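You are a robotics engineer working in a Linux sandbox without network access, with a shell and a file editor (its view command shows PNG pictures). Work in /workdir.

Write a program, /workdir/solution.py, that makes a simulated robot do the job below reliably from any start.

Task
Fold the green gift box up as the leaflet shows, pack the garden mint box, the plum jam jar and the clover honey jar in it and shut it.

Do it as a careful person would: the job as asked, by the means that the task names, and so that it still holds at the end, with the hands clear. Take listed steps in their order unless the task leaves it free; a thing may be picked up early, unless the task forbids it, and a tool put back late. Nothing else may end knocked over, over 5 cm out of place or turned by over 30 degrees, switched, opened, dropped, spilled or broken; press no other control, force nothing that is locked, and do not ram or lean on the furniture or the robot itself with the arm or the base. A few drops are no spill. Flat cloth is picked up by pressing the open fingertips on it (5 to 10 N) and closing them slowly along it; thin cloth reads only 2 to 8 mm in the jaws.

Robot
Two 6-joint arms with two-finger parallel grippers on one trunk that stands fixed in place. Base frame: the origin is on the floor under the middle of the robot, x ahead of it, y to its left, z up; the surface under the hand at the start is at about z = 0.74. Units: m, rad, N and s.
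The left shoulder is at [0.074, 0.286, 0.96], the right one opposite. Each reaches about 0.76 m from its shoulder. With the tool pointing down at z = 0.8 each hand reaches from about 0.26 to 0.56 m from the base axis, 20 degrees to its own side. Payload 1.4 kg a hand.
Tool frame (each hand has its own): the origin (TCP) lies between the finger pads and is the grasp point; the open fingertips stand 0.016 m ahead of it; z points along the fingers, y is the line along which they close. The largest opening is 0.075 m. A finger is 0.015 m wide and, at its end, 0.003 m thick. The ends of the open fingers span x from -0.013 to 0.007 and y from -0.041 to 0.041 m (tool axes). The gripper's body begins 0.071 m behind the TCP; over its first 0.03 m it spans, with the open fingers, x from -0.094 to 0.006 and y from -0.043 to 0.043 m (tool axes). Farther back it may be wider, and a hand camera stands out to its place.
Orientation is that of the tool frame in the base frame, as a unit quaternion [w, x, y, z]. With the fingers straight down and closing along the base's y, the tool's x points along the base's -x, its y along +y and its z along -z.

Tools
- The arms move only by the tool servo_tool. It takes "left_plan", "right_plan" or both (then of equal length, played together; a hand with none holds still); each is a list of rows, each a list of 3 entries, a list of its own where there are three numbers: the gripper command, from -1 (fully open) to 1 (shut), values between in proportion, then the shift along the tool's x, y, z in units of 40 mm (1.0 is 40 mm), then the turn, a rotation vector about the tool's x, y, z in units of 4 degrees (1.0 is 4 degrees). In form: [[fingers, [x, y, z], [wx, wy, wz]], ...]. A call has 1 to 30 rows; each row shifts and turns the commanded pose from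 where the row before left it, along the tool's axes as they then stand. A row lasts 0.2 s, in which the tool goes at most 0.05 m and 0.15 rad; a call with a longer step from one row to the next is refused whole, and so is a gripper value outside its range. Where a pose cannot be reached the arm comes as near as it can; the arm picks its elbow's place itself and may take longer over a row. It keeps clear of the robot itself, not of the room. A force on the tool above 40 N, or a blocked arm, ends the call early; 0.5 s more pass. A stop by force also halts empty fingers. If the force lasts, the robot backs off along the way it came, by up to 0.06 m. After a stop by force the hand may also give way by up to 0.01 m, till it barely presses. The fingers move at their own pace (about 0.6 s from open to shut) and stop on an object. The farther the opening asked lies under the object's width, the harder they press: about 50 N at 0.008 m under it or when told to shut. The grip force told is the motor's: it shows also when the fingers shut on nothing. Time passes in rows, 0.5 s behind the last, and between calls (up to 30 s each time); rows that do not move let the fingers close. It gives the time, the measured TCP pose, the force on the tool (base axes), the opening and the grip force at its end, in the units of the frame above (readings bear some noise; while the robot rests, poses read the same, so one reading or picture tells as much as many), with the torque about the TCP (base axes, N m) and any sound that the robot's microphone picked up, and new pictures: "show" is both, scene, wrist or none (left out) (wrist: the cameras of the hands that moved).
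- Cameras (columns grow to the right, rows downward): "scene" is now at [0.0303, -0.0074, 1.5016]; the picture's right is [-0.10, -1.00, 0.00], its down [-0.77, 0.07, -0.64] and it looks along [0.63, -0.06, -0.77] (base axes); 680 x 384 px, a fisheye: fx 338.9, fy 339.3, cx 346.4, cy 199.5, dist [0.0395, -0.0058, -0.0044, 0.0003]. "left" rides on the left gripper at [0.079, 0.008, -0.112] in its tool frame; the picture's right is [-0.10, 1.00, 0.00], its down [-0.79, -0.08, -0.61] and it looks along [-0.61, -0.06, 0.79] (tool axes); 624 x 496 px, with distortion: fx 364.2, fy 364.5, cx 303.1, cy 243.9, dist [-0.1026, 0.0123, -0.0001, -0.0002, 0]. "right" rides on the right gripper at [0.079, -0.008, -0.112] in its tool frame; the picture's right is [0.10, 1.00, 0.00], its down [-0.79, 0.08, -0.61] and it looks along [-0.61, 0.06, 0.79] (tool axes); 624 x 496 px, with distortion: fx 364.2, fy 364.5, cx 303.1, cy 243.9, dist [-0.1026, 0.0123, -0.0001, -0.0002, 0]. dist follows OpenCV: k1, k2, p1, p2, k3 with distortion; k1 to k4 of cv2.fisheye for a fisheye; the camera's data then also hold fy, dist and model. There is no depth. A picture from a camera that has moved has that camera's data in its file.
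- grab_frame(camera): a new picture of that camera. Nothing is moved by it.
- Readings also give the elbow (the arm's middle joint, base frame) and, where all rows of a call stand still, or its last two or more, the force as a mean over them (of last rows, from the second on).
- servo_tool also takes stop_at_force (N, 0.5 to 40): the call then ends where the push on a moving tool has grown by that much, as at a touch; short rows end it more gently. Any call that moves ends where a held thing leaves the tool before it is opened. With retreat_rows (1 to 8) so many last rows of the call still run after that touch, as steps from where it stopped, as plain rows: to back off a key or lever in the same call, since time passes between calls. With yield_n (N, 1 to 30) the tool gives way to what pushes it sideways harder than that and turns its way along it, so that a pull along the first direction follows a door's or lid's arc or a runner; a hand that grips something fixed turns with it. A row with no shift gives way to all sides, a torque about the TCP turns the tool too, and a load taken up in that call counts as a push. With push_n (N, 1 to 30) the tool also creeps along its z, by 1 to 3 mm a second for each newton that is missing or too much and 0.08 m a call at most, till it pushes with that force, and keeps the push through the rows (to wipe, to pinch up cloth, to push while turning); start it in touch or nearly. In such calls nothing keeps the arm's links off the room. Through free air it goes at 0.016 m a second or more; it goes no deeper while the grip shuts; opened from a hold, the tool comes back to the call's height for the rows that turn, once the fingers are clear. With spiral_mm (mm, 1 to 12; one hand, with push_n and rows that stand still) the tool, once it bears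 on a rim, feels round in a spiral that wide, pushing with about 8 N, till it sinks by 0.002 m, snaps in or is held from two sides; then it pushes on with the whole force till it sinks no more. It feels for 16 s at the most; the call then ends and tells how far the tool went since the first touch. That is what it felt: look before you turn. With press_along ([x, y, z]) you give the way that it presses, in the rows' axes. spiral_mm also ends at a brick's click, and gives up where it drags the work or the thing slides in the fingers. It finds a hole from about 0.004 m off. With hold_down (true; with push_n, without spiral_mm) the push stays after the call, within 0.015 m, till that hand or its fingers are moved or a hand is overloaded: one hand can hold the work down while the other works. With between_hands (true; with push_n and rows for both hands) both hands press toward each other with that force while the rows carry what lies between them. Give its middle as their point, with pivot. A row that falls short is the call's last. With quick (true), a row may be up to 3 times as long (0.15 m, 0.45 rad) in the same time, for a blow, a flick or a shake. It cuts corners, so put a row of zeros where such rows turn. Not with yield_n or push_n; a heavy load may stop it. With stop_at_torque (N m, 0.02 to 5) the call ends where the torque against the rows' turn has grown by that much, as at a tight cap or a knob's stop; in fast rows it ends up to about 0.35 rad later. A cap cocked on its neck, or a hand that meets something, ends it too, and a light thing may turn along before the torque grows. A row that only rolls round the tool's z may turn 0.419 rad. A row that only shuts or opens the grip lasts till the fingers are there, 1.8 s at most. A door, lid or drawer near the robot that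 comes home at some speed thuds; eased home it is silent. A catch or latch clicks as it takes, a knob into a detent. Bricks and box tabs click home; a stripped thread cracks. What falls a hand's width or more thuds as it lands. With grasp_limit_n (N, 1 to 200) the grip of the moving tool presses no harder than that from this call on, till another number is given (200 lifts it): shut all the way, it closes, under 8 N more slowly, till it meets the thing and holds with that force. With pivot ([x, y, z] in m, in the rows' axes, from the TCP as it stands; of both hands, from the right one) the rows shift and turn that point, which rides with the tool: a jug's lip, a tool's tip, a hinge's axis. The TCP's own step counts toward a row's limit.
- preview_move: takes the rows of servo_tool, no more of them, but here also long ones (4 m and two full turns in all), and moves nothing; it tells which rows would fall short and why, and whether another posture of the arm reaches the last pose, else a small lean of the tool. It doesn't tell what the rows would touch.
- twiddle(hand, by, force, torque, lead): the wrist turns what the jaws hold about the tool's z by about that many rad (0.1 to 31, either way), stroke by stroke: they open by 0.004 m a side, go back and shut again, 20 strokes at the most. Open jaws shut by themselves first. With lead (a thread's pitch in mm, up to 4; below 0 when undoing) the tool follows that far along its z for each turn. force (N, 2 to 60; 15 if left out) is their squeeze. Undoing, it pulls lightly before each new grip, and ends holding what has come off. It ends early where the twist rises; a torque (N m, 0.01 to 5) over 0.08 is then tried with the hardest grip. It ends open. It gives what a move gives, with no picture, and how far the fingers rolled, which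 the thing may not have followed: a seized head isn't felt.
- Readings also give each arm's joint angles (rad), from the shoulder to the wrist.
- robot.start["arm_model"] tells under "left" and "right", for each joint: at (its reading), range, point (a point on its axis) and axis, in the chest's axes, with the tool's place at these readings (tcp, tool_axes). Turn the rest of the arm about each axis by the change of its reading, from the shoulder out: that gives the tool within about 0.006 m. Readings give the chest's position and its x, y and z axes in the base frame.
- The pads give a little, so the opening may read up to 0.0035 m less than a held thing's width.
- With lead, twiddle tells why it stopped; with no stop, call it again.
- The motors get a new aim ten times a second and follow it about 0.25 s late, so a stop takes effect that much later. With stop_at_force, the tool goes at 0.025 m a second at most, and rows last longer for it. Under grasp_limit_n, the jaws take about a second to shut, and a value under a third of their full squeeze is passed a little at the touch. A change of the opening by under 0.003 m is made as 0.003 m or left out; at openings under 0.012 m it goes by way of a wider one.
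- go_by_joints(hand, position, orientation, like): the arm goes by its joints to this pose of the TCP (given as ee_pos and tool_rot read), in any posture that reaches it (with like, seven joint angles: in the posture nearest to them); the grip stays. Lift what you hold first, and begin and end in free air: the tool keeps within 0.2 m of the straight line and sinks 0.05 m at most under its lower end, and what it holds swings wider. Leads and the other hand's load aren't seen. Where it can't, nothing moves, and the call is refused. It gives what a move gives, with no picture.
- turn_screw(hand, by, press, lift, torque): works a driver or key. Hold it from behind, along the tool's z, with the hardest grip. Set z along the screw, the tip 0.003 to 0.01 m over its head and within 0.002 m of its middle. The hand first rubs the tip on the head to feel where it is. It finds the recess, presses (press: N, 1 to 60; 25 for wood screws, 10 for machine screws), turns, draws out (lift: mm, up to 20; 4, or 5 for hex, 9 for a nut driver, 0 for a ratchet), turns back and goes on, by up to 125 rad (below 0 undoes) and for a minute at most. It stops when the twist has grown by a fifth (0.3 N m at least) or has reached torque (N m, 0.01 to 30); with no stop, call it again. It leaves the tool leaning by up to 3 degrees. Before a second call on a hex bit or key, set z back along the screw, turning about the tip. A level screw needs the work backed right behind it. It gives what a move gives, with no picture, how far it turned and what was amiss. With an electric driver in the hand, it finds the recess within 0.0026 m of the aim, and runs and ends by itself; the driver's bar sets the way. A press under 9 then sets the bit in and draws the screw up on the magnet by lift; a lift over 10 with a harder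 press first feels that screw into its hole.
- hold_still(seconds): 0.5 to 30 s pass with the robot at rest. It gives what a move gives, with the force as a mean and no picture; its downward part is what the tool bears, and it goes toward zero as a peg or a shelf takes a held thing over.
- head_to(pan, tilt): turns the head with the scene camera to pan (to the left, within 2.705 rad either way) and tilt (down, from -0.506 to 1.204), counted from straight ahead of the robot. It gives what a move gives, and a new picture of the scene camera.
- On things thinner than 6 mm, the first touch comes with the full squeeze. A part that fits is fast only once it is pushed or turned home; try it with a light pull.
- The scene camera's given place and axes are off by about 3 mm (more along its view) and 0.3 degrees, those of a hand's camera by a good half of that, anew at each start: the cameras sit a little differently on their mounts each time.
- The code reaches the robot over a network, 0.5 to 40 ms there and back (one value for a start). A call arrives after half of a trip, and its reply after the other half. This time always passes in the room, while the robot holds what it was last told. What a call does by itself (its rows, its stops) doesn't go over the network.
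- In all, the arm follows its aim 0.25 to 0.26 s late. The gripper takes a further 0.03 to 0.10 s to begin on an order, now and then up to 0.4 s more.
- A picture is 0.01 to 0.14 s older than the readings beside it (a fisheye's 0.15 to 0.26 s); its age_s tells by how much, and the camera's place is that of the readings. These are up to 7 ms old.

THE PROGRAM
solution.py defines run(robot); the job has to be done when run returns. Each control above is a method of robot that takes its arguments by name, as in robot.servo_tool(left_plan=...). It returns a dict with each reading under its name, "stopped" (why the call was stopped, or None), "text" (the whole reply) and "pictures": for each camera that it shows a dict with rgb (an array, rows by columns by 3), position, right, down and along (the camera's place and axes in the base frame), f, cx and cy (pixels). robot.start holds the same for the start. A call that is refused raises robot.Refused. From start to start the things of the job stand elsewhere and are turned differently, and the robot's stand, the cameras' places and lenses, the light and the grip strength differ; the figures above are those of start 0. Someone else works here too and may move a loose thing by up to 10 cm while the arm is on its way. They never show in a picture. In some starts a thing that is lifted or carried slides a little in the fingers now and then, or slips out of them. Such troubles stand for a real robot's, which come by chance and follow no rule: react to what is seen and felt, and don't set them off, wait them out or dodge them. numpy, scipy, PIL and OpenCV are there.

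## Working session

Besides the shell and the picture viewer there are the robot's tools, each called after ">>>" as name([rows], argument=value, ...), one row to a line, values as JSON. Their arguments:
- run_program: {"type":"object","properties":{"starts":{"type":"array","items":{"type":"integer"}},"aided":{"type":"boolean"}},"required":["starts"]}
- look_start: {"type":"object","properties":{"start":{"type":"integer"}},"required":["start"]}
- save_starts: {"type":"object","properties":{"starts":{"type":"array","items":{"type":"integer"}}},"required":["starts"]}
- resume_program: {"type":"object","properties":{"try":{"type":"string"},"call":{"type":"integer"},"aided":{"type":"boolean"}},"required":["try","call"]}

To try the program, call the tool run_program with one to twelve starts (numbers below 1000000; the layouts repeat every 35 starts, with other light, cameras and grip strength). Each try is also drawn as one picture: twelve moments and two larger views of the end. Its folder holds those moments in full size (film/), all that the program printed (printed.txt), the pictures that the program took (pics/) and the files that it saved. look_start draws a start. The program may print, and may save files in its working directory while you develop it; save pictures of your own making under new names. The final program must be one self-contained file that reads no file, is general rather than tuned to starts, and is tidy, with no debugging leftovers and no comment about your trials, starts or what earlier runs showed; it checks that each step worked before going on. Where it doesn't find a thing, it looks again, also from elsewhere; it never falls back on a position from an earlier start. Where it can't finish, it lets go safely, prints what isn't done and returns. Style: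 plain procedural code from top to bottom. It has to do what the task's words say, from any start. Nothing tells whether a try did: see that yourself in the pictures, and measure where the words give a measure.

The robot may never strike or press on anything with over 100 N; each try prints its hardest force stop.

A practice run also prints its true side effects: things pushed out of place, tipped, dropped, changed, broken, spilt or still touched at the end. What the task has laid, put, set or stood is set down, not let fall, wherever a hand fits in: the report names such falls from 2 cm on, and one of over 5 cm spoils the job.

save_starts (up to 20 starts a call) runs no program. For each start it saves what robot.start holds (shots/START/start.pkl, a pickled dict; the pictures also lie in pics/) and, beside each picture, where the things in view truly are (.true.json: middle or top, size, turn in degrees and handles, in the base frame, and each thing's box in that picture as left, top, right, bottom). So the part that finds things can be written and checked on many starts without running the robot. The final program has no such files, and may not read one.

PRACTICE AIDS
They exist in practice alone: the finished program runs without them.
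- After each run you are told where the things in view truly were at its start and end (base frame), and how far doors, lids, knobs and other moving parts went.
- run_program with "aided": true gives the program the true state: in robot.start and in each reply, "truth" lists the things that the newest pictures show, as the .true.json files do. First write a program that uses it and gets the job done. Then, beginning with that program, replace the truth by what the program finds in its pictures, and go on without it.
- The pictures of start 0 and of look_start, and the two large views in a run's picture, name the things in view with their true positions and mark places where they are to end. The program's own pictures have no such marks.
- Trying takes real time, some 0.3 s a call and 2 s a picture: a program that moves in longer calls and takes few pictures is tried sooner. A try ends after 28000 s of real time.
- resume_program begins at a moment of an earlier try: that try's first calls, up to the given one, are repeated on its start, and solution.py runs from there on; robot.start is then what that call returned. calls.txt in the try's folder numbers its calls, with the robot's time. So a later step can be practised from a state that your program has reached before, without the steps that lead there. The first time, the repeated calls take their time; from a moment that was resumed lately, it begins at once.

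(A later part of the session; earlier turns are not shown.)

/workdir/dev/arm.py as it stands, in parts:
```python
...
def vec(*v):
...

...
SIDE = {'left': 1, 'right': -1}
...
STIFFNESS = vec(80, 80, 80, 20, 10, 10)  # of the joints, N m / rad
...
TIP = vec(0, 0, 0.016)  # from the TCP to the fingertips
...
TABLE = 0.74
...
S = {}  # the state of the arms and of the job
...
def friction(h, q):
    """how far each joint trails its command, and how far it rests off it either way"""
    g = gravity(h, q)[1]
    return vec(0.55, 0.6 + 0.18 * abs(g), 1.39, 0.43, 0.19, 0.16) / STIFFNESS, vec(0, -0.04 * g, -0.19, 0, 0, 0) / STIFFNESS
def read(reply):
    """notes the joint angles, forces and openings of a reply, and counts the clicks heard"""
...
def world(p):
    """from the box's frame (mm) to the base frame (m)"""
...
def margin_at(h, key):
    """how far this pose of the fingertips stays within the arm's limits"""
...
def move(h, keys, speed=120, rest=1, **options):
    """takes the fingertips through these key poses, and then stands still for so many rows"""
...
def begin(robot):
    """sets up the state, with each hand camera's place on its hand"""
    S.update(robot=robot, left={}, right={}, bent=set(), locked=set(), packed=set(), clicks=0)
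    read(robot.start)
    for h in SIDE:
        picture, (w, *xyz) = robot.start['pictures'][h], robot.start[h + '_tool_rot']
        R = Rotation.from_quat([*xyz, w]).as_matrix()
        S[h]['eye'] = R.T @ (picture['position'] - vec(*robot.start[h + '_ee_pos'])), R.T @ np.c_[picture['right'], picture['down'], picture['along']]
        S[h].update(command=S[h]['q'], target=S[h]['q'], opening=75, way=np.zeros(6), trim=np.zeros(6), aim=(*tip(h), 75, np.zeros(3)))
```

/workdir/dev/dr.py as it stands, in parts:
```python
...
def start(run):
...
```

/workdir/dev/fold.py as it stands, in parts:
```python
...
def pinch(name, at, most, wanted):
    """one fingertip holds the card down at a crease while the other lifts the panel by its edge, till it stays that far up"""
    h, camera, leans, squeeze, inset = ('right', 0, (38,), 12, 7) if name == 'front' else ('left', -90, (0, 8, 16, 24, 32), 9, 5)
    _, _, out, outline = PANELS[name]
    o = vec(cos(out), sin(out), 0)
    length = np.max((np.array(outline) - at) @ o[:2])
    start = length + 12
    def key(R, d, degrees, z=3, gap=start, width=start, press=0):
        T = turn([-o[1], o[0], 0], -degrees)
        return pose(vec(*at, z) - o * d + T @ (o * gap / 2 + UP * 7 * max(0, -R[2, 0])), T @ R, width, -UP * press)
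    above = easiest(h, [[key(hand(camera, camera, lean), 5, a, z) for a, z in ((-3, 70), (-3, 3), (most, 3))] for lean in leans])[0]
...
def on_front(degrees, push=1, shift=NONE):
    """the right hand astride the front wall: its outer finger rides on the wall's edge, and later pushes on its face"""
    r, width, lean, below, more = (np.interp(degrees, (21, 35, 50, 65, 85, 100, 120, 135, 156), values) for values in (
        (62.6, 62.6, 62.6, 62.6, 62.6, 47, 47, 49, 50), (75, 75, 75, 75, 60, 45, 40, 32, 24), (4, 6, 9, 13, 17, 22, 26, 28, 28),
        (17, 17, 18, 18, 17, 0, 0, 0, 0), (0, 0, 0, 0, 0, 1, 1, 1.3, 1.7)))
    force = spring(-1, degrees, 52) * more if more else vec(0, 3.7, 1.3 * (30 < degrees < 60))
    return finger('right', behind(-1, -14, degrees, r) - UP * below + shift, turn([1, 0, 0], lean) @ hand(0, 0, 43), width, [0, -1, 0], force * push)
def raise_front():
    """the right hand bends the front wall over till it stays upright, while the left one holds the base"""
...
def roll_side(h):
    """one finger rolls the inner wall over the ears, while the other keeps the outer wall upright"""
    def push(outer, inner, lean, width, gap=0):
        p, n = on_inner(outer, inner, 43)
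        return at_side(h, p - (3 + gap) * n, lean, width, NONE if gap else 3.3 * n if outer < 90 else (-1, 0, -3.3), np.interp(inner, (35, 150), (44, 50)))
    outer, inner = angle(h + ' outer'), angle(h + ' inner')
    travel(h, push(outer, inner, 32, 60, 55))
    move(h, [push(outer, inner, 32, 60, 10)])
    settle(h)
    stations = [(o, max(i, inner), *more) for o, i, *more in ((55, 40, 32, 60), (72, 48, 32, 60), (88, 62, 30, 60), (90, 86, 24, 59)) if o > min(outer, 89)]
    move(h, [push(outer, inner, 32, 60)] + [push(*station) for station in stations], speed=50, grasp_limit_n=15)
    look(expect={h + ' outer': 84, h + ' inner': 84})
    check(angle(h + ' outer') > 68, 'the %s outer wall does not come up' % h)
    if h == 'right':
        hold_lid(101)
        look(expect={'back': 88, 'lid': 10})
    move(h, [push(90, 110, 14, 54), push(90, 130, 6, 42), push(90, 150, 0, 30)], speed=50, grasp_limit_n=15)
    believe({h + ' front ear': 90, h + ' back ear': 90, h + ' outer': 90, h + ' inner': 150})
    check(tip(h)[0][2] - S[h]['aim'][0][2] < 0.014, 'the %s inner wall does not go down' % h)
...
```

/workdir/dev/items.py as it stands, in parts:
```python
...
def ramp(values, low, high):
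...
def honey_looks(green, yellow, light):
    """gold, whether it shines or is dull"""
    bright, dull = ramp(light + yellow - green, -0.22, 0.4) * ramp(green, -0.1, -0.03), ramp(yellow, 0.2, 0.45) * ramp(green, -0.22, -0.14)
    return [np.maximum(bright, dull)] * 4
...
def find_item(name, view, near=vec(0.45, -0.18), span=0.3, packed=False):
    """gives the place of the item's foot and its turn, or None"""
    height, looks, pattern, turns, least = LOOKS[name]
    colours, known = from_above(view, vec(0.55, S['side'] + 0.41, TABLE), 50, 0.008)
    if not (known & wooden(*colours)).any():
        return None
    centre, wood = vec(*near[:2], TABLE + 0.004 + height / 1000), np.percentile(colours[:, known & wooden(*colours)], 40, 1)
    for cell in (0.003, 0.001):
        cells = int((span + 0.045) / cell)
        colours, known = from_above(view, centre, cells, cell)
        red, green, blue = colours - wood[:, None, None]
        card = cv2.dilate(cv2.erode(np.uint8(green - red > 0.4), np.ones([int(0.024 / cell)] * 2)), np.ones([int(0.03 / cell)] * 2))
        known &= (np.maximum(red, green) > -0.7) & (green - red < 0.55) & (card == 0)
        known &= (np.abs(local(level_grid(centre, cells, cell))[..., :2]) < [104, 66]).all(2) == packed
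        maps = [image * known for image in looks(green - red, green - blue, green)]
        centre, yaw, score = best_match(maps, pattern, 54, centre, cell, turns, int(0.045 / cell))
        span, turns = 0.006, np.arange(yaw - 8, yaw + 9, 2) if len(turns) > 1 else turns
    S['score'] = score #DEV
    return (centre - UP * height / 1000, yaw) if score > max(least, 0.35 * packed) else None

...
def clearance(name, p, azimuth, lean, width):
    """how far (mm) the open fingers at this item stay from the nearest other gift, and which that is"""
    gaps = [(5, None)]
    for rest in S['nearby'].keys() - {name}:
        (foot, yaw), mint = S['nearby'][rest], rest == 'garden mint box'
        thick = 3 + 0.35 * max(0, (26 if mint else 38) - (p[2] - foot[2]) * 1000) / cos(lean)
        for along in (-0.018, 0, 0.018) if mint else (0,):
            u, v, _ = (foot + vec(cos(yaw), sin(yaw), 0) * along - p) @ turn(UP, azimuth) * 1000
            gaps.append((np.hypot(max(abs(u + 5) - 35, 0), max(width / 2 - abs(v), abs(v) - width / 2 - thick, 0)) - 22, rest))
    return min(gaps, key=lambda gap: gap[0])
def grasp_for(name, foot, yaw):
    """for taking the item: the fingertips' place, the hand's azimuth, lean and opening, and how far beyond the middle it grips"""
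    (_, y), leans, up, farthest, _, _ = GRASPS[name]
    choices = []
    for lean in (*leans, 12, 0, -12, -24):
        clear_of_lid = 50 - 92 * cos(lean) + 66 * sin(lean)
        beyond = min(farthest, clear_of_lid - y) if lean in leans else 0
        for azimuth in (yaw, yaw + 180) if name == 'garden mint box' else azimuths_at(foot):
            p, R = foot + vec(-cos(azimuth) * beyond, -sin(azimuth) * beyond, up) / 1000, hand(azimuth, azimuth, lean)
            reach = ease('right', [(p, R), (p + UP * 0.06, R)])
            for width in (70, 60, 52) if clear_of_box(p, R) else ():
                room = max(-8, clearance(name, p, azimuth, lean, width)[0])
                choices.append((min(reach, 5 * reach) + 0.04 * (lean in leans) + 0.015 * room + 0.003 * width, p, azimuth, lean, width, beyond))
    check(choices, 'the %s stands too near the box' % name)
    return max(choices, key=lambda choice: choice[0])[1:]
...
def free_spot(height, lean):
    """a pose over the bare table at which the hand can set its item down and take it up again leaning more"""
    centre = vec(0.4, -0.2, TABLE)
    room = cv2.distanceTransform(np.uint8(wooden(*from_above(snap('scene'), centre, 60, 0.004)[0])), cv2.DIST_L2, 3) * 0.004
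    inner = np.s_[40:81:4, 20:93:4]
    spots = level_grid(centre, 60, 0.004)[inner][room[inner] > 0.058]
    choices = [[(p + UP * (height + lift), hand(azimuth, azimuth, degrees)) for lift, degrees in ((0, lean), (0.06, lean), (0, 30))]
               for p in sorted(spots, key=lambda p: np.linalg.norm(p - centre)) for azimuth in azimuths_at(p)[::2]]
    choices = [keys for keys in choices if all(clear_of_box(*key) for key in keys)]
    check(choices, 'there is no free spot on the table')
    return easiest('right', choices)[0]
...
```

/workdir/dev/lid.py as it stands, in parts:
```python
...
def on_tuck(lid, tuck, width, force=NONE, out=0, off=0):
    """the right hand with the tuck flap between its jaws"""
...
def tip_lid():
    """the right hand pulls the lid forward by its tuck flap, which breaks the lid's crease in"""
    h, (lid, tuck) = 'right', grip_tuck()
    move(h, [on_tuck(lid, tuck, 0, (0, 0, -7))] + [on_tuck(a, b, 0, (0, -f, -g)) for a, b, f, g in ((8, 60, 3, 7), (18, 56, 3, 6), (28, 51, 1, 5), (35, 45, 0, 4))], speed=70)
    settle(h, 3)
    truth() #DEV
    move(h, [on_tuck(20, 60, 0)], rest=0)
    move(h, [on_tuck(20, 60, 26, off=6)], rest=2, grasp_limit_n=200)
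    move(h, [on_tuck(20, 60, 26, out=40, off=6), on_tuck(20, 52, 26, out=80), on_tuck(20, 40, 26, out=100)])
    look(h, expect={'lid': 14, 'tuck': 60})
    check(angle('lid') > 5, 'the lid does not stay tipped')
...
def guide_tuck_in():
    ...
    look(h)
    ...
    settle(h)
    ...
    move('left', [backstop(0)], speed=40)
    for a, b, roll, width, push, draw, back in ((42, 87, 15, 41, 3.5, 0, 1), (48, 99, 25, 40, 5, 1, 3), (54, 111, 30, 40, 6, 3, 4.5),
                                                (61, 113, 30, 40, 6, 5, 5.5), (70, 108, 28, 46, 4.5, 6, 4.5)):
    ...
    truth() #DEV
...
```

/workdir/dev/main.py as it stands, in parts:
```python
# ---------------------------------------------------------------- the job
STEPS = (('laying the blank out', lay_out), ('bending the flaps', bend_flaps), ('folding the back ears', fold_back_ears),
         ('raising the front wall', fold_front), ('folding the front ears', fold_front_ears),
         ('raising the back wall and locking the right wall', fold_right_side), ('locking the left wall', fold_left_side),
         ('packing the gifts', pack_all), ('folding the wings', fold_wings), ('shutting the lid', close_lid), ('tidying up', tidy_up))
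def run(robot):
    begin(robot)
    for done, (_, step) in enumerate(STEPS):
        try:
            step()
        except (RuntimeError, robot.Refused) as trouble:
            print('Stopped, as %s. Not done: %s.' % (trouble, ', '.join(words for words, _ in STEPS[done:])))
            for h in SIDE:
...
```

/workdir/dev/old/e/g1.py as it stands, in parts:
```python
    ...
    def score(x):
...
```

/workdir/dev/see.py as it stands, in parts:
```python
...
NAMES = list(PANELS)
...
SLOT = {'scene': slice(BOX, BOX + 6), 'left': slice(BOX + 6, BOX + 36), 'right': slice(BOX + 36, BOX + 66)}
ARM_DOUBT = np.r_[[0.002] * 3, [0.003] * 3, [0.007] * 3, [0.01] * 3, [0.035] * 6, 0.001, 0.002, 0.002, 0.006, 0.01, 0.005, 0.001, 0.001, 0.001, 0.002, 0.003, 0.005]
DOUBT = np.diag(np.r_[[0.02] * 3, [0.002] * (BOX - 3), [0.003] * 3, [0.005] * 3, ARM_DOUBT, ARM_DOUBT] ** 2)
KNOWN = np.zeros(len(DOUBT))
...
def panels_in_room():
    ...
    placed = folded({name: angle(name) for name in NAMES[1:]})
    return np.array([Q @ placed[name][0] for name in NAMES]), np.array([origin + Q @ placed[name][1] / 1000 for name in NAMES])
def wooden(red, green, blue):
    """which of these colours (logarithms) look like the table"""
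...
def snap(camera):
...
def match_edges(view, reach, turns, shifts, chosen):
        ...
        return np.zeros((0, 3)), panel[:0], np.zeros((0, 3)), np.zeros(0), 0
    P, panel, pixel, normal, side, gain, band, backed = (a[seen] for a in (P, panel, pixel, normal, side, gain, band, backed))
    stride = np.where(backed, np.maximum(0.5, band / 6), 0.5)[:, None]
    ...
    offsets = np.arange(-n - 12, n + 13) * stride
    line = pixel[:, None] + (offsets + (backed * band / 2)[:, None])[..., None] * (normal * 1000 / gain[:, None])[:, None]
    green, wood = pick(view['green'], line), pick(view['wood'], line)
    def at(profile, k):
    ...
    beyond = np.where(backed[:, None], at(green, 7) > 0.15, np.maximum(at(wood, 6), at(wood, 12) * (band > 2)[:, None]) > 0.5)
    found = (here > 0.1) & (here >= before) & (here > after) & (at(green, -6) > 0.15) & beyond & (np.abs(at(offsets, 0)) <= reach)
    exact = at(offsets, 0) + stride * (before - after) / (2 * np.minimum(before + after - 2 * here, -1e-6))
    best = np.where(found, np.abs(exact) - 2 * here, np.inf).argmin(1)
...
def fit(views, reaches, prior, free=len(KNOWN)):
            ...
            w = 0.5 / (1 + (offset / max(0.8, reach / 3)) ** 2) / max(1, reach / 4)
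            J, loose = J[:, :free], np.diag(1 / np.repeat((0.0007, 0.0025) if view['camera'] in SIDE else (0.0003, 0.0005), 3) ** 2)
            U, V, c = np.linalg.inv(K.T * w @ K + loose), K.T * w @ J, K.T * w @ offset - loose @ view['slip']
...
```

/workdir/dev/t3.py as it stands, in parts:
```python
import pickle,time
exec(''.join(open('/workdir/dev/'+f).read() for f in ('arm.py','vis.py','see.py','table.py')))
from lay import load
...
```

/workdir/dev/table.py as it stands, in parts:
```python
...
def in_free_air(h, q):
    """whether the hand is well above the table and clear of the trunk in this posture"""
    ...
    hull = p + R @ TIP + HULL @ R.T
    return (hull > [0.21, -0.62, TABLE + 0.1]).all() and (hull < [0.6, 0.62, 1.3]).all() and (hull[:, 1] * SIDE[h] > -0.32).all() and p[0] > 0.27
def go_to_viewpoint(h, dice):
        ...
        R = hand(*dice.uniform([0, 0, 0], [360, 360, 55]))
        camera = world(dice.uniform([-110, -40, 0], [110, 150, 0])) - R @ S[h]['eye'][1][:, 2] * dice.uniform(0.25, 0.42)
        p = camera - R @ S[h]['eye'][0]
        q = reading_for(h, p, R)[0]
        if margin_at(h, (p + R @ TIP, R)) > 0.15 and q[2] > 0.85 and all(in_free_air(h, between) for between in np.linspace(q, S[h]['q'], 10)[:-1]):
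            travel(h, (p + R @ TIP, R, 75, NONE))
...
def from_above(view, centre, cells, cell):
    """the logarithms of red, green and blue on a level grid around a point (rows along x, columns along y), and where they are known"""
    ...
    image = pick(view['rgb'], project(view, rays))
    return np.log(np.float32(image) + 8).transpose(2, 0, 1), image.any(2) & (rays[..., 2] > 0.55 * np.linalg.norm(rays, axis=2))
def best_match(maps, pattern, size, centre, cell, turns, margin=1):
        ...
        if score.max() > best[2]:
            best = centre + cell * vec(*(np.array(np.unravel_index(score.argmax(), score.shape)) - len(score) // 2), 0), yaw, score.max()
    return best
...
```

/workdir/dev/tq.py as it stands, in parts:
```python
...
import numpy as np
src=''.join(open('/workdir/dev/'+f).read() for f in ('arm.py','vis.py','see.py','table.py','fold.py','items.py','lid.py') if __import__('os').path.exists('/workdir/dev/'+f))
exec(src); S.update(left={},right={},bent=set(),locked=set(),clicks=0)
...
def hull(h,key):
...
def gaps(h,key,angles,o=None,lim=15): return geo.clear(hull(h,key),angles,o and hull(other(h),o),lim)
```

```bash
cd /workdir/dev && python3 - <<'E'
from sub import *
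def line(f,start,new,count=1):
    L=open(f).read().split('\n'); idx=[i for i,l in enumerate(L) if l.strip().startswith(start)]
    assert len(idx)==1,(f,start,idx); i=idx[0]; ind=L[i][:len(L[i])-len(L[i].lstrip())]
    L[i:i+count]=[ind+n for n in new.split('\n')]; open(f,'w').write('\n'.join(L))
line('arm.py','return vec(0.55, 0.6','''dead, bias = vec(0.55, 0.6 + 0.18 * abs(g), 1.39, 0.43, 0.19, 0.16), vec(0, -0.04 * g, -0.19, 0, 0, 0)
return dead / STIFFNESS, bias / STIFFNESS''')
line('arm.py',"S[h]['eye'] = R.T",'''axes = np.c_[picture['right'], picture['down'], picture['along']]
S[h]['eye'] = R.T @ (picture['position'] - vec(*robot.start[h + '_ee_pos'])), R.T @ axes''')
line('see.py','ARM_DOUBT = ','''ARM_DOUBT = np.r_[[0.002] * 3, [0.003] * 3, [0.007] * 3, [0.01] * 3, [0.035] * 6,
                  [0.001, 0.002, 0.002, 0.006, 0.01, 0.005], [0.001, 0.001, 0.001, 0.002, 0.003, 0.005]]''')
line('see.py','return np.array([Q @ placed','''turns = np.array([Q @ placed[name][0] for name in NAMES])
return turns, np.array([origin + Q @ placed[name][1] / 1000 for name in NAMES])''')
line('see.py','P, panel, pixel, normal, side, gain, band, backed =','''P, panel, pixel, normal = P[seen], panel[seen], pixel[seen], normal[seen]
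side, gain, band, backed = side[seen], gain[seen], band[seen], backed[seen]''')
line('see.py','line = pixel[:, None]','''outward = normal * 1000 / gain[:, None]
line = pixel[:, None] + (offsets + (backed * band / 2)[:, None])[..., None] * outward[:, None]''')
line('see.py','found = (here > 0.1)','''found = (here > 0.1) & (here >= before) & (here > after)
found &= (at(green, -6) > 0.15) & beyond & (np.abs(at(offsets, 0)) <= reach)''')
line('see.py','J, loose = J','''slip = (0.0007, 0.0025) if view['camera'] in SIDE else (0.0003, 0.0005)
J, loose = J[:, :free], np.diag(1 / np.repeat(slip, 3) ** 2)''')
line('table.py','return (hull > [0.21','''inside = (hull > [0.21, -0.62, TABLE + 0.1]) & (hull < [0.6, 0.62, 1.3])
return inside.all() and (hull[:, 1] * SIDE[h] > -0.32).all() and p[0] > 0.27''')
line('table.py','camera = world(dice','''spot = world(dice.uniform([-110, -40, 0], [110, 150, 0]))
camera = spot - R @ S[h]['eye'][1][:, 2] * dice.uniform(0.25, 0.42)''')
line('table.py','if margin_at(h, (p + R @ TIP, R)) > 0.15','''path = np.linspace(q, S[h]['q'], 10)[:-1]
if margin_at(h, (p + R @ TIP, R)) > 0.15 and q[2] > 0.85 and all(in_free_air(h, between) for between in path):''')
line('table.py','return np.log(np.float32(image)','''known = image.any(2) & (rays[..., 2] > 0.55 * np.linalg.norm(rays, axis=2))
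return np.log(np.float32(image) + 8).transpose(2, 0, 1), known''')
line('table.py','best = centre + cell','''peak = np.array(np.unravel_index(score.argmax(), score.shape)) - len(score) // 2
best = centre + cell * vec(*peak, 0), yaw, score.max()''')
line('fold.py','h, camera, leans, squeeze, inset =','''if name == 'front':
    h, camera, leans, squeeze, inset = 'right', 0, (38,), 12, 7
else:
    h, camera, leans, squeeze, inset = 'left', -90, (0, 8, 16, 24, 32), 9, 5''')
line('fold.py','(62.6, 62.6, 62.6, 62.6, 62.6, 47','''(62.6, 62.6, 62.6, 62.6, 62.6, 47, 47, 49, 50),
(75, 75, 75, 75, 60, 45, 40, 32, 24),
(4, 6, 9, 13, 17, 22, 26, 28, 28),
(17, 17, 18, 18, 17, 0, 0, 0, 0),
(0, 0, 0, 0, 0, 1, 1, 1.3, 1.7)))''',2)
line('fold.py','stations = [(o, max','''stations = ((55, 40, 32, 60), (72, 48, 32, 60), (88, 62, 30, 60), (90, 86, 24, 59))
stations = [(o, max(i, inner), *more) for o, i, *more in stations if o > min(outer, 89)]''')
line('items.py','bright, dull =','''bright = ramp(light + yellow - green, -0.22, 0.4) * ramp(green, -0.1, -0.03)
dull = ramp(yellow, 0.2, 0.45) * ramp(green, -0.22, -0.14)''')
line('items.py','centre, wood = vec','''wood = np.percentile(colours[:, known & wooden(*colours)], 40, 1)
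centre = vec(*near[:2], TABLE + 0.004 + height / 1000)''')
line('items.py','gaps.append((np.hypot','''ahead, beside = max(abs(u + 5) - 35, 0), max(width / 2 - abs(v), abs(v) - width / 2 - thick, 0)
gaps.append((np.hypot(ahead, beside) - 22, rest))''')
line('items.py','choices.append((min(reach','''merit = min(reach, 5 * reach) + 0.04 * (lean in leans) + 0.015 * room + 0.003 * width
choices.append((merit, p, azimuth, lean, width, beyond))''')
line('items.py','room = cv2.distanceTransform','''bare = wooden(*from_above(snap('scene'), centre, 60, 0.004)[0])
room = cv2.distanceTransform(np.uint8(bare), cv2.DIST_L2, 3) * 0.004''')
line('lid.py',"move(h, [on_tuck(lid, tuck, 0, (0, 0, -7))] + [on_tuck(a, b",'''stations = ((lid, tuck, 0, 7), (8, 60, 3, 7), (18, 56, 3, 6), (28, 51, 1, 5), (35, 45, 0, 4))
move(h, [on_tuck(a, b, 0, (0, -pull, -press)) for a, b, pull, press in stations], speed=70)''')
line('lid.py','for a, b, roll, width, push, draw, back in','''stations = ((42, 87, 15, 41, 3.5, 0, 1), (48, 99, 25, 40, 5, 1, 3), (54, 111, 30, 40, 6, 3, 4.5),
            (61, 113, 30, 40, 6, 5, 5.5), (70, 108, 28, 46, 4.5, 6, 4.5))
for a, b, roll, width, push, draw, back in stations:''',2)
line('main.py','STEPS = ','''STEPS = (('laying the blank out', lay_out),
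         ('bending the flaps', bend_flaps),
         ('folding the back ears', fold_back_ears),
         ('raising the front wall', fold_front),
         ('folding the front ears', fold_front_ears),
         ('raising the back wall and locking the right wall', fold_right_side),
         ('locking the left wall', fold_left_side),
         ('packing the gifts', pack_all),
         ('folding the wings', fold_wings),
         ('shutting the lid', close_lid),
         ('tidying up', tidy_up))''',4)
E
./fin && cp ../solution.py old/final_a.py && sed -n '/^def match_edges/,/^def fit/p;/the job$/,$p' ../solution.py | sed -n '20,48p' ; tail -34 ../solution.py
```

```text
2161 lines


def fk(h, q):
    """The TCP's place and axes at these joint angles."""
    points, _, R = frames(h, q)
    return points[5] + R @ FLANGE, R


def ik(h, p, R):
    """The joint angles for this pose of the TCP, and how far they stay within the arm's limits."""
    w = p - R @ FLANGE - shoulder(h)
    q1 = np.arctan2(w[1], w[0])
    M = rz(-q1) @ R
    phi = np.arctan2(M[0, 2], M[2, 2]) % (2 * np.pi)
    r, z = np.hypot(w[0], w[1]) - 0.02 - 0.074 * np.sin(phi), w[2] - 0.074 * np.cos(phi)
    a, b = 0.264, np.hypot(0.06, 0.245)
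    c = (r * r + z * z - a * a - b * b) / (2 * a * b)
    e = np.arccos(np.clip(c, -1, 1))
    q2 = np.arctan2(r, z) - np.arctan2(b * np.sin(e), a + b * np.cos(e))
    q3 = e + np.arctan2(0.06, 0.245)
    q = vec(q1, q2, q3, phi - q2 - q3, np.arcsin(np.clip(-M[1, 2], -1, 1)), np.arctan2(M[1, 0], M[1, 1]))
    return q, min(np.min(q - Q_LOW), np.min(Q_HIGH - q), (1 - c) * 2)


def gravity(h, q):
    """The torque of the arm's weight at each joint."""
    P, A, R = frames(h, q)
    centres = np.array([(P[1] + P[2]) / 2, (P[2] + P[3]) / 2, (P[3] + P[5]) / 2, P[5], P[5] + R @ [0.005, 0, 0.09]])
    weights = vec(1.47, 0.98, 0.47, 0.4, 0.55) * 9.81
        park(h)
    if 'tray' in S:
        persist(put_tray_back, hands=['right'])


# ---------------------------------------------------------------- the job

STEPS = (('laying the blank out', lay_out),
         ('bending the flaps', bend_flaps),
         ('folding the back ears', fold_back_ears),
         ('raising the front wall', fold_front),
         ('folding the front ears', fold_front_ears),
         ('raising the back wall and locking the right wall', fold_right_side),
         ('locking the left wall', fold_left_side),
         ('packing the gifts', pack_all),
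         ('folding the wings', fold_wings),
         ('shutting the lid', close_lid),
         ('tidying up', tidy_up))


def run(robot):
    begin(robot)
    for done, (_, step) in enumerate(STEPS):
        try:
            step()
        except (RuntimeError, robot.Refused) as trouble:
            print('Stopped, as %s. Not done: %s.' % (trouble, ', '.join(words for words, _ in STEPS[done:])))
            for h in SIDE:
                try:
                    withdraw(h)
                except (RuntimeError, robot.Refused) as trouble:
                    print('The %s hand could not back off fully, as %s.' % (h, trouble))
            return
    print('The box is folded, packed and shut.')
```

>>> run_program(starts=[107,108,109,110,111,113,114,130,132,137])

```text
start 107: the program ran to its end; ended at 1325 s after 1097 calls; force stops 0; side effects: none; picture: runs/104_start107/film.png
truly, at the start (base frame, m): green gift box middle [0.393, 0.149, 0.741], turned -61.0 degrees; garden mint box middle [0.421, -0.332, 0.758], turned 177.0 degrees; green gift box inside top [0.397, 0.151, 0.743], turned -61.0 degrees; plum jam jar middle [0.43, -0.166, 0.764], turned 177.0 degrees; clover honey jar middle [0.425, -0.249, 0.764], turned 177.0 degrees; preserves tray middle [0.425, -0.251, 0.745], turned 177.0 degrees; green gift box right front ear middle [0.374, 0.0, 0.741], turned to -0.0 degrees (shut 90.0, open 0.0); green gift box front wall middle [0.314, 0.105, 0.741], turned to 0.0 degrees (shut 90.0, open 0.0); green gift box right inner wall middle [0.49, -0.025, 0.741], turned to 0.0 degrees (shut 90.0, open 0.0); green gift box right wall top middle [0.473, 0.005, 0.741], turned to 0.0 degrees (shut 90.0, open 0.0); green gift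 box right outer wall middle [0.456, 0.035, 0.741], turned to -0.0 degrees (shut 90.0, open 0.0); green gift box left front ear middle [0.256, 0.212, 0.741], turned to -0.0 degrees (shut 90.0, open 0.0); green gift box left outer wall middle [0.33, 0.263, 0.741], turned to -0.0 degrees (shut 90.0, open 0.0); green gift box left wall top middle [0.313, 0.293, 0.741], turned to 0.0 degrees (shut 90.0, open 0.0); green gift box back wall middle [0.473, 0.193, 0.741], turned to -0.0 degrees (shut 90.0, open 0.0); green gift box right back ear middle [0.53, 0.086, 0.741], turned to 0.0 degrees (shut 90.0, open 0.0)
truly, at the end (base frame, m): green gift box middle [0.417, 0.176, 0.741], turned -86.0 degrees; garden mint box middle [0.431, 0.139, 0.756], turned -174.0 degrees; clover honey jar middle [0.401, 0.217, 0.762], turned 177.0 degrees; green gift box left wall top middle [0.411, 0.271, 0.805], turned to 87.8 degrees (shut 90.0, open 0.0); green gift box left outer wall middle [0.41, 0.275, 0.773], turned to 89.6 degrees (shut 90.0, open 0.0); green gift box left lid wing middle [0.412, 0.263, 0.779], turned to 89.1 degrees (shut 90.0, open 0.0); preserves tray middle [0.426, -0.252, 0.745], turned 178.0 degrees; green gift box lid middle [0.418, 0.176, 0.802], turned to 91.1 degrees (shut 90.0, open 0.0); green gift box front wall middle [0.358, 0.172, 0.773], turned to 89.2 degrees (shut 90.0, open 0.0); green gift box right wall top middle [0.424, 0.081, 0.805], turned to 86.2 degrees (shut 90.0, open 0.0); green gift box right inner wall middle [0.424, 0.085, 0.774], turned to 93.1 degrees (shut 90.0, open 0.0); green gift box right front ear middle [0.391, 0.079, 0.772], turned to 89.5 degrees (shut 90.0, open 0.0)
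truly, parts that move: green gift box right front ear turns from 90 (shut) to 0 (open) degrees: -0 at the start, -25.9 to 155.8 on the way, 89.5 at the end; green gift box front wall turns from 90 (shut) to 0 (open) degrees: 0 at the start, 0 to 145.9 on the way, 89.2 at the end; green gift box right inner wall turns from 90 (shut) to 0 (open) degrees: 0 at the start, 0 to 140.5 on the way, 93.1 at the end; green gift box right wall top turns from 90 (shut) to 0 (open) degrees: 0 at the start, -0.9 to 89.6 on the way, 86.2 at the end; green gift box right outer wall turns from 90 (shut) to 0 (open) degrees: -0 at the start, -0.1 to 90.4 on the way, 89.6 at the end; green gift box left front ear turns from 90 (shut) to 0 (open) degrees: -0 at the start, -25.9 to 154.8 on the way, 89.5 at the end; green gift box left outer wall turns from 90 (shut) to 0 (open) degrees: -0 at the start, -0.1 to 90.5 on the way, 89.6 at the end; green gift box left wall top turns from 90 (shut) to 0 (open) degrees: 0 at the start, -1 to 89.8 on the way, 87.8 at the end
The box is folded, packed and shut.

start 108: the program ran to its end; ended at 1277 s after 1038 calls; force stops 0; side effects: none; picture: runs/104_start108/film.png
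truly, at the start (base frame, m): green gift box middle [0.369, 0.101, 0.741], turned -59.0 degrees; garden mint box middle [0.377, -0.301, 0.758], turned 63.0 degrees; green gift box inside top [0.373, 0.103, 0.743], turned -59.0 degrees; plum jam jar middle [0.524, -0.377, 0.764], turned 63.0 degrees; clover honey jar middle [0.451, -0.339, 0.764], turned 63.0 degrees; green gift box front wall middle [0.292, 0.055, 0.741], turned to 0.0 degrees (shut 90.0, open 0.0); green gift box right front ear middle [0.354, -0.049, 0.741], turned to -0.0 degrees (shut 90.0, open 0.0); green gift box left front ear middle [0.231, 0.16, 0.741], turned to -0.0 degrees (shut 90.0, open 0.0); green gift box right outer wall middle [0.436, -0.011, 0.741], turned to -0.0 degrees (shut 90.0, open 0.0); preserves tray middle [0.449, -0.338, 0.745], turned 63.0 degrees; green gift box right wall top middle [0.453, -0.041, 0.741], turned to 0.0 degrees (shut 90.0, open 0.0); green gift box left outer wall middle [0.303, 0.213, 0.741], turned to -0.0 degrees (shut 90.0, open 0.0); green gift box back wall middle [0.448, 0.147, 0.741], turned to -0.0 degrees (shut 90.0, open 0.0); green gift box right inner wall middle [0.471, -0.07, 0.741], turned to 0.0 degrees (shut 90.0, open 0.0); green gift box left wall top middle [0.286, 0.243, 0.741], turned to 0.0 degrees (shut 90.0, open 0.0); green gift box right back ear middle [0.508, 0.042, 0.741], turned to 0.0 degrees (shut 90.0, open 0.0)
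truly, at the end (base frame, m): green gift box middle [0.41, 0.175, 0.741], turned -87.0 degrees; garden mint box middle [0.416, 0.139, 0.756], turned 3.0 degrees; clover honey jar middle [0.396, 0.217, 0.762], turned 71.0 degrees; green gift box left wall top middle [0.406, 0.27, 0.805], turned to 87.4 degrees (shut 90.0, open 0.0); preserves tray middle [0.449, -0.338, 0.745], turned 63.0 degrees; green gift box left outer wall middle [0.406, 0.274, 0.773], turned to 89.6 degrees (shut 90.0, open 0.0); green gift box left lid wing middle [0.407, 0.263, 0.779], turned to 89.1 degrees (shut 90.0, open 0.0); green gift box left inner wall middle [0.406, 0.267, 0.774], turned to 91.9 degrees (shut 90.0, open 0.0); green gift box lid middle [0.41, 0.175, 0.802], turned to 91.1 degrees (shut 90.0, open 0.0); green gift box front wall middle [0.351, 0.173, 0.773], turned to 89.2 degrees (shut 90.0, open 0.0); green gift box tuck flap middle [0.354, 0.173, 0.772], turned to 88.5 degrees (shut 90.0, open 0.0); green gift box back wall middle [0.468, 0.178, 0.773], turned to 91.2 degrees (shut 90.0, open 0.0); green gift box right wall top middle [0.414, 0.08, 0.805], turned to 86.2 degrees (shut 90.0, open 0.0); green gift box right inner wall middle [0.414, 0.084, 0.774], turned to 93.1 degrees (shut 90.0, open 0.0); green gift box right outer wall middle [0.415, 0.077, 0.773], turned to 89.6 degrees (shut 90.0, open 0.0)
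truly, parts that move: green gift box front wall turns from 90 (shut) to 0 (open) degrees: 0 at the start, 0 to 147.1 on the way, 89.2 at the end; green gift box right front ear turns from 90 (shut) to 0 (open) degrees: -0 at the start, -27.9 to 155.5 on the way, 89.5 at the end; green gift box left front ear turns from 90 (shut) to 0 (open) degrees: -0 at the start, -27.9 to 154.3 on the way, 89.5 at the end; green gift box right outer wall turns from 90 (shut) to 0 (open) degrees: -0 at the start, -0.1 to 90.4 on the way, 89.6 at the end; green gift box right wall top turns from 90 (shut) to 0 (open) degrees: 0 at the start, -1.2 to 89.6 on the way, 86.2 at the end; green gift box left outer wall turns from 90 (shut) to 0 (open) degrees: -0 at the start, -0.1 to 90.5 on the way, 89.6 at the end; green gift box back wall turns from 90 (shut) to 0 (open) degrees: -0 at the start, -0.1 to 91.2 on the way, 91.2 at the end; green gift box right inner wall turns from 90 (shut) to 0 (open) degrees: 0 at the start, 0 to 140.5 on the way, 93.1 at the end
The box is folded, packed and shut.

start 109: the program ran to its end; ended at 1230 s after 1013 calls; force stops 0; side effects: none; picture: runs/104_start109/film.png
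truly, at the start (base frame, m): green gift box middle [0.315, 0.091, 0.741], turned -86.0 degrees; garden mint box middle [0.422, -0.241, 0.758], turned -49.0 degrees; green gift box inside top [0.319, 0.091, 0.743], turned -86.0 degrees; plum jam jar middle [0.297, -0.35, 0.764], turned -49.0 degrees; clover honey jar middle [0.359, -0.295, 0.764], turned -49.0 degrees; green gift box right front ear middle [0.234, -0.037, 0.741], turned to -0.0 degrees (shut 90.0, open 0.0); green gift box right outer wall middle [0.324, -0.039, 0.741], turned to -0.0 degrees (shut 90.0, open 0.0); green gift box right wall top middle [0.327, -0.074, 0.741], turned to 0.0 degrees (shut 90.0, open 0.0); green gift box front wall middle [0.225, 0.084, 0.741], turned to 0.0 degrees (shut 90.0, open 0.0); preserves tray middle [0.361, -0.294, 0.745], turned -49.0 degrees; green gift box right inner wall middle [0.329, -0.108, 0.741], turned to 0.0 degrees (shut 90.0, open 0.0); green gift box right back ear middle [0.412, -0.024, 0.741], turned to 0.0 degrees (shut 90.0, open 0.0); green gift box back wall middle [0.405, 0.097, 0.741], turned to -0.0 degrees (shut 90.0, open 0.0); green gift box left front ear middle [0.217, 0.205, 0.741], turned to -0.0 degrees (shut 90.0, open 0.0); green gift box left outer wall middle [0.306, 0.22, 0.741], turned to -0.0 degrees (shut 90.0, open 0.0); green gift box right lid wing middle [0.502, -0.007, 0.741], turned to 0.0 degrees (shut 90.0, open 0.0)
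truly, at the end (base frame, m): green gift box middle [0.412, 0.172, 0.741], turned -87.0 degrees; garden mint box middle [0.417, 0.129, 0.756], turned 2.0 degrees; clover honey jar middle [0.394, 0.211, 0.762], turned -28.0 degrees; green gift box left wall top middle [0.407, 0.267, 0.805], turned to 87.8 degrees (shut 90.0, open 0.0); preserves tray middle [0.362, -0.308, 0.745], turned -48.0 degrees; green gift box left outer wall middle [0.407, 0.27, 0.773], turned to 89.6 degrees (shut 90.0, open 0.0); green gift box left lid wing middle [0.408, 0.256, 0.779], turned to 95.7 degrees (shut 90.0, open 0.0); green gift box lid middle [0.412, 0.172, 0.802], turned to 91.1 degrees (shut 90.0, open 0.0); green gift box front wall middle [0.352, 0.169, 0.773], turned to 89.2 degrees (shut 90.0, open 0.0); green gift box tuck flap middle [0.355, 0.169, 0.772], turned to 88.5 degrees (shut 90.0, open 0.0); green gift box right wall top middle [0.416, 0.077, 0.805], turned to 86.8 degrees (shut 90.0, open 0.0); green gift box right inner wall middle [0.416, 0.081, 0.774], turned to 92.6 degrees (shut 90.0, open 0.0); green gift box right front ear middle [0.383, 0.075, 0.772], turned to 89.5 degrees (shut 90.0, open 0.0); green gift box right outer wall middle [0.417, 0.073, 0.773], turned to 89.6 degrees (shut 90.0, open 0.0)
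truly, parts that move: green gift box right front ear turns from 90 (shut) to 0 (open) degrees: -0 at the start, -31 to 155.5 on the way, 89.5 at the end; green gift box right outer wall turns from 90 (shut) to 0 (open) degrees: -0 at the start, -0.1 to 90.4 on the way, 89.6 at the end; green gift box right wall top turns from 90 (shut) to 0 (open) degrees: 0 at the start, -1 to 89.6 on the way, 86.8 at the end; green gift box front wall turns from 90 (shut) to 0 (open) degrees: 0 at the start, 0 to 147.8 on the way, 89.2 at the end; green gift box right inner wall turns from 90 (shut) to 0 (open) degrees: 0 at the start, 0 to 139.7 on the way, 92.6 at the end; green gift box right back ear turns from 90 (shut) to 0 (open) degrees: 0 at the start, 0 to 149.9 on the way, 89.5 at the end; green gift box back wall turns from 90 (shut) to 0 (open) degrees: -0 at the start, -0.2 to 91.3 on the way, 91.2 at the end; green gift box left front ear turns from 90 (shut) to 0 (open) degrees: -0 at the start, -31 to 154.2 on the way, 89.5 at the end
The box is folded, packed and shut.

start 110: the program ran to its end; ended at 1525 s after 1367 calls; force stops 0; side effects: none; picture: runs/104_start110/film.png
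truly, at the start (base frame, m): green gift box middle [0.359, 0.138, 0.741], turned -82.0 degrees; garden mint box middle [0.359, -0.195, 0.758], turned 62.0 degrees; green gift box inside top [0.363, 0.138, 0.743], turned -82.0 degrees; plum jam jar middle [0.505, -0.274, 0.764], turned 62.0 degrees; clover honey jar middle [0.432, -0.234, 0.764], turned 62.0 degrees; green gift box front wall middle [0.27, 0.125, 0.741], turned to 0.0 degrees (shut 90.0, open 0.0); preserves tray middle [0.43, -0.233, 0.745], turned 62.0 degrees; green gift box right front ear middle [0.288, 0.005, 0.741], turned to -0.0 degrees (shut 90.0, open 0.0); green gift box left front ear middle [0.253, 0.245, 0.741], turned to -0.0 degrees (shut 90.0, open 0.0); green gift box right outer wall middle [0.378, 0.009, 0.741], turned to -0.0 degrees (shut 90.0, open 0.0); green gift box back wall middle [0.449, 0.151, 0.741], turned to -0.0 degrees (shut 90.0, open 0.0); green gift box left outer wall middle [0.34, 0.266, 0.741], turned to -0.0 degrees (shut 90.0, open 0.0); green gift box right inner wall middle [0.388, -0.06, 0.741], turned to 0.0 degrees (shut 90.0, open 0.0); green gift box right wall top middle [0.383, -0.026, 0.741], turned to 0.0 degrees (shut 90.0, open 0.0); green gift box left wall top middle [0.335, 0.301, 0.741], turned to 0.0 degrees (shut 90.0, open 0.0); green gift box right back ear middle [0.465, 0.03, 0.741], turned to 0.0 degrees (shut 90.0, open 0.0)
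truly, at the end (base frame, m): green gift box middle [0.352, 0.159, 0.741], turned -64.0 degrees; garden mint box middle [0.361, -0.229, 0.758], turned 62.0 degrees; green gift box inside top [0.356, 0.161, 0.743], turned -64.0 degrees; plum jam jar middle [0.507, -0.308, 0.764], turned 62.0 degrees; clover honey jar middle [0.434, -0.268, 0.764], turned 61.0 degrees; green gift box left lid wing middle [0.352, 0.281, 0.862], turned to 4.6 degrees (shut 90.0, open 0.0); green gift box right lid wing middle [0.45, 0.084, 0.863], turned to -1.3 degrees (shut 90.0, open 0.0); green gift box left back ear middle [0.34, 0.26, 0.771], turned to 87.2 degrees (shut 90.0, open 0.0); green gift box lid middle [0.402, 0.183, 0.862], turned to 2.5 degrees (shut 90.0, open 0.0); green gift box tuck flap middle [0.398, 0.181, 0.947], turned to -1.3 degrees (shut 90.0, open 0.0); green gift box right wall top middle [0.394, 0.073, 0.804], turned to 92.3 degrees (shut 90.0, open 0.0); green gift box left front ear middle [0.279, 0.233, 0.772], turned to 81.6 degrees (shut 90.0, open 0.0); green gift box left inner wall middle [0.267, 0.335, 0.756], turned to 26.2 degrees (shut 90.0, open 0.0); green gift box left outer wall middle [0.296, 0.276, 0.742], turned to 0.6 degrees (shut 90.0, open 0.0); green gift box left wall top middle [0.281, 0.307, 0.742], turned to -0.2 degrees (shut 90.0, open 0.0); green gift box right outer wall middle [0.395, 0.07, 0.773], turned to 89.6 degrees (shut 90.0, open 0.0)
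truly, parts that move: green gift box front wall turns from 90 (shut) to 0 (open) degrees: 0 at the start, 0 to 147 on the way, 88.6 at the end; green gift box right front ear turns from 90 (shut) to 0 (open) degrees: -0 at the start, -27.9 to 154.9 on the way, 89.5 at the end; green gift box left front ear turns from 90 (shut) to 0 (open) degrees: -0 at the start, -27.9 to 154.5 on the way, 81.6 at the end; green gift box right outer wall turns from 90 (shut) to 0 (open) degrees: -0 at the start, -0.1 to 90.4 on the way, 89.6 at the end; green gift box back wall turns from 90 (shut) to 0 (open) degrees: -0 at the start, -0.2 to 91.2 on the way, 90.9 at the end; green gift box left outer wall turns from 90 (shut) to 0 (open) degrees: -0 at the start, -0.1 to 1.1 on the way, 0.6 at the end; green gift box right inner wall turns from 90 (shut) to 0 (open) degrees: 0 at the start, 0 to 140.6 on the way, 87 at the end; green gift box right wall top turns from 90 (shut) to 0 (open) degrees: 0 at the start, -0.8 to 92.5 on the way, 92.3 at the end
Trying again, as the right tabs have not clicked
Trying again, as the right tabs have not clicked
Trying again, as the right tabs have not clicked
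Trying again, as a place is out of reach
Trying again, as the right tabs have not clicked
Trying again, as the right tabs have not clicked
Stopped, as the right tabs have not clicked. Not done: raising the back wall and locking the right wall, locking the left wall, packing the gifts, folding the wings, shutting the lid, tidying up.

start 111: the program ran to its end; ended at 1295 s after 1039 calls; force stops 0; side effects: none; picture: runs/104_start111/film.png
truly, at the start (base frame, m): green gift box middle [0.434, 0.213, 0.741], turned -98.0 degrees; garden mint box middle [0.465, -0.213, 0.758], turned 123.0 degrees; green gift box inside top [0.438, 0.212, 0.743], turned -98.0 degrees; plum jam jar middle [0.604, -0.121, 0.764], turned 123.0 degrees; clover honey jar middle [0.534, -0.167, 0.764], turned 123.0 degrees; green gift box front wall middle [0.345, 0.225, 0.741], turned to 0.0 degrees (shut 90.0, open 0.0); green gift box right front ear middle [0.33, 0.105, 0.741], turned to -0.0 degrees (shut 90.0, open 0.0); green gift box right outer wall middle [0.417, 0.084, 0.741], turned to -0.0 degrees (shut 90.0, open 0.0); green gift box left front ear middle [0.362, 0.345, 0.741], turned to -0.0 degrees (shut 90.0, open 0.0); green gift box right wall top middle [0.412, 0.049, 0.741], turned to 0.0 degrees (shut 90.0, open 0.0); green gift box back wall middle [0.524, 0.2, 0.741], turned to -0.0 degrees (shut 90.0, open 0.0); green gift box left outer wall middle [0.452, 0.341, 0.741], turned to -0.0 degrees (shut 90.0, open 0.0); green gift box right inner wall middle [0.407, 0.015, 0.741], turned to 0.0 degrees (shut 90.0, open 0.0); green gift box right back ear middle [0.506, 0.08, 0.741], turned to 0.0 degrees (shut 90.0, open 0.0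); green gift box left wall top middle [0.457, 0.376, 0.741], turned to 0.0 degrees (shut 90.0, open 0.0); green gift box left back ear middle [0.539, 0.321, 0.741], turned to 0.0 degrees (shut 90.0, open 0.0)
truly, at the end (base frame, m): green gift box middle [0.41, 0.165, 0.741], turned -91.0 degrees; garden mint box middle [0.424, 0.126, 0.756], turned -179.0 degrees; clover honey jar middle [0.402, 0.208, 0.762], turned 107.0 degrees; green gift box left wall top middle [0.411, 0.26, 0.805], turned to 86.4 degrees (shut 90.0, open 0.0); green gift box left outer wall middle [0.411, 0.263, 0.773], turned to 89.6 degrees (shut 90.0, open 0.0); green gift box left lid wing middle [0.412, 0.252, 0.779], turned to 89.1 degrees (shut 90.0, open 0.0); green gift box left inner wall middle [0.411, 0.256, 0.774], turned to 93.0 degrees (shut 90.0, open 0.0); green gift box lid middle [0.41, 0.165, 0.802], turned to 91.1 degrees (shut 90.0, open 0.0); green gift box front wall middle [0.351, 0.165, 0.773], turned to 89.2 degrees (shut 90.0, open 0.0); green gift box tuck flap middle [0.354, 0.165, 0.772], turned to 88.5 degrees (shut 90.0, open 0.0); preserves tray middle [0.533, -0.179, 0.745], turned 123.0 degrees; green gift box right wall top middle [0.409, 0.07, 0.805], turned to 86.5 degrees (shut 90.0, open 0.0)
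truly, parts that move: green gift box front wall turns from 90 (shut) to 0 (open) degrees: 0 at the start, 0 to 157.9 on the way, 89.2 at the end; green gift box right front ear turns from 90 (shut) to 0 (open) degrees: -0 at the start, -67.8 to 156.4 on the way, 89.5 at the end; green gift box right outer wall turns from 90 (shut) to 0 (open) degrees: -0 at the start, -0 to 90.4 on the way, 89.6 at the end; green gift box left front ear turns from 90 (shut) to 0 (open) degrees: -0 at the start, -67.8 to 154.8 on the way, 89.5 at the end; green gift box right wall top turns from 90 (shut) to 0 (open) degrees: 0 at the start, -0.5 to 89.8 on the way, 86.5 at the end; green gift box back wall turns from 90 (shut) to 0 (open) degrees: -0 at the start, -0.2 to 91.2 on the way, 91.2 at the end; green gift box left outer wall turns from 90 (shut) to 0 (open) degrees: -0 at the start, -0 to 90.5 on the way, 89.6 at the end; green gift box right inner wall turns from 90 (shut) to 0 (open) degrees: 0 at the start, 0 to 140.8 on the way, 92.9 at the end
Trying again, as the tuck flap is not in the hand
The box is folded, packed and shut.

start 113: the program ran to its end; ended at 1295 s after 1091 calls; force stops 0; side effects: none; picture: runs/104_start113/film.png
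truly, at the start (base frame, m): green gift box middle [0.39, 0.111, 0.741], turned -69.0 degrees; garden mint box middle [0.49, -0.223, 0.758], turned 80.0 degrees; green gift box inside top [0.394, 0.113, 0.743], turned -69.0 degrees; plum jam jar middle [0.653, -0.253, 0.764], turned 80.0 degrees; clover honey jar middle [0.571, -0.238, 0.764], turned 80.0 degrees; green gift box front wall middle [0.306, 0.078, 0.741], turned to 0.0 degrees (shut 90.0, open 0.0); green gift box left front ear middle [0.263, 0.192, 0.741], turned to -0.0 degrees (shut 90.0, open 0.0); green gift box right front ear middle [0.351, -0.034, 0.741], turned to -0.0 degrees (shut 90.0, open 0.0); green gift box left outer wall middle [0.343, 0.232, 0.741], turned to -0.0 degrees (shut 90.0, open 0.0); green gift box right outer wall middle [0.438, -0.01, 0.741], turned to -0.0 degrees (shut 90.0, open 0.0); green gift box back wall middle [0.475, 0.145, 0.741], turned to -0.0 degrees (shut 90.0, open 0.0); green gift box left wall top middle [0.33, 0.265, 0.741], turned to 0.0 degrees (shut 90.0, open 0.0); green gift box right wall top middle [0.45, -0.042, 0.741], turned to 0.0 degrees (shut 90.0, open 0.0); green gift box left back ear middle [0.429, 0.257, 0.741], turned to 0.0 degrees (shut 90.0, open 0.0); green gift box left inner wall middle [0.317, 0.297, 0.741], turned to 0.0 degrees (shut 90.0, open 0.0); green gift box right back ear middle [0.517, 0.031, 0.741], turned to 0.0 degrees (shut 90.0, open 0.0)
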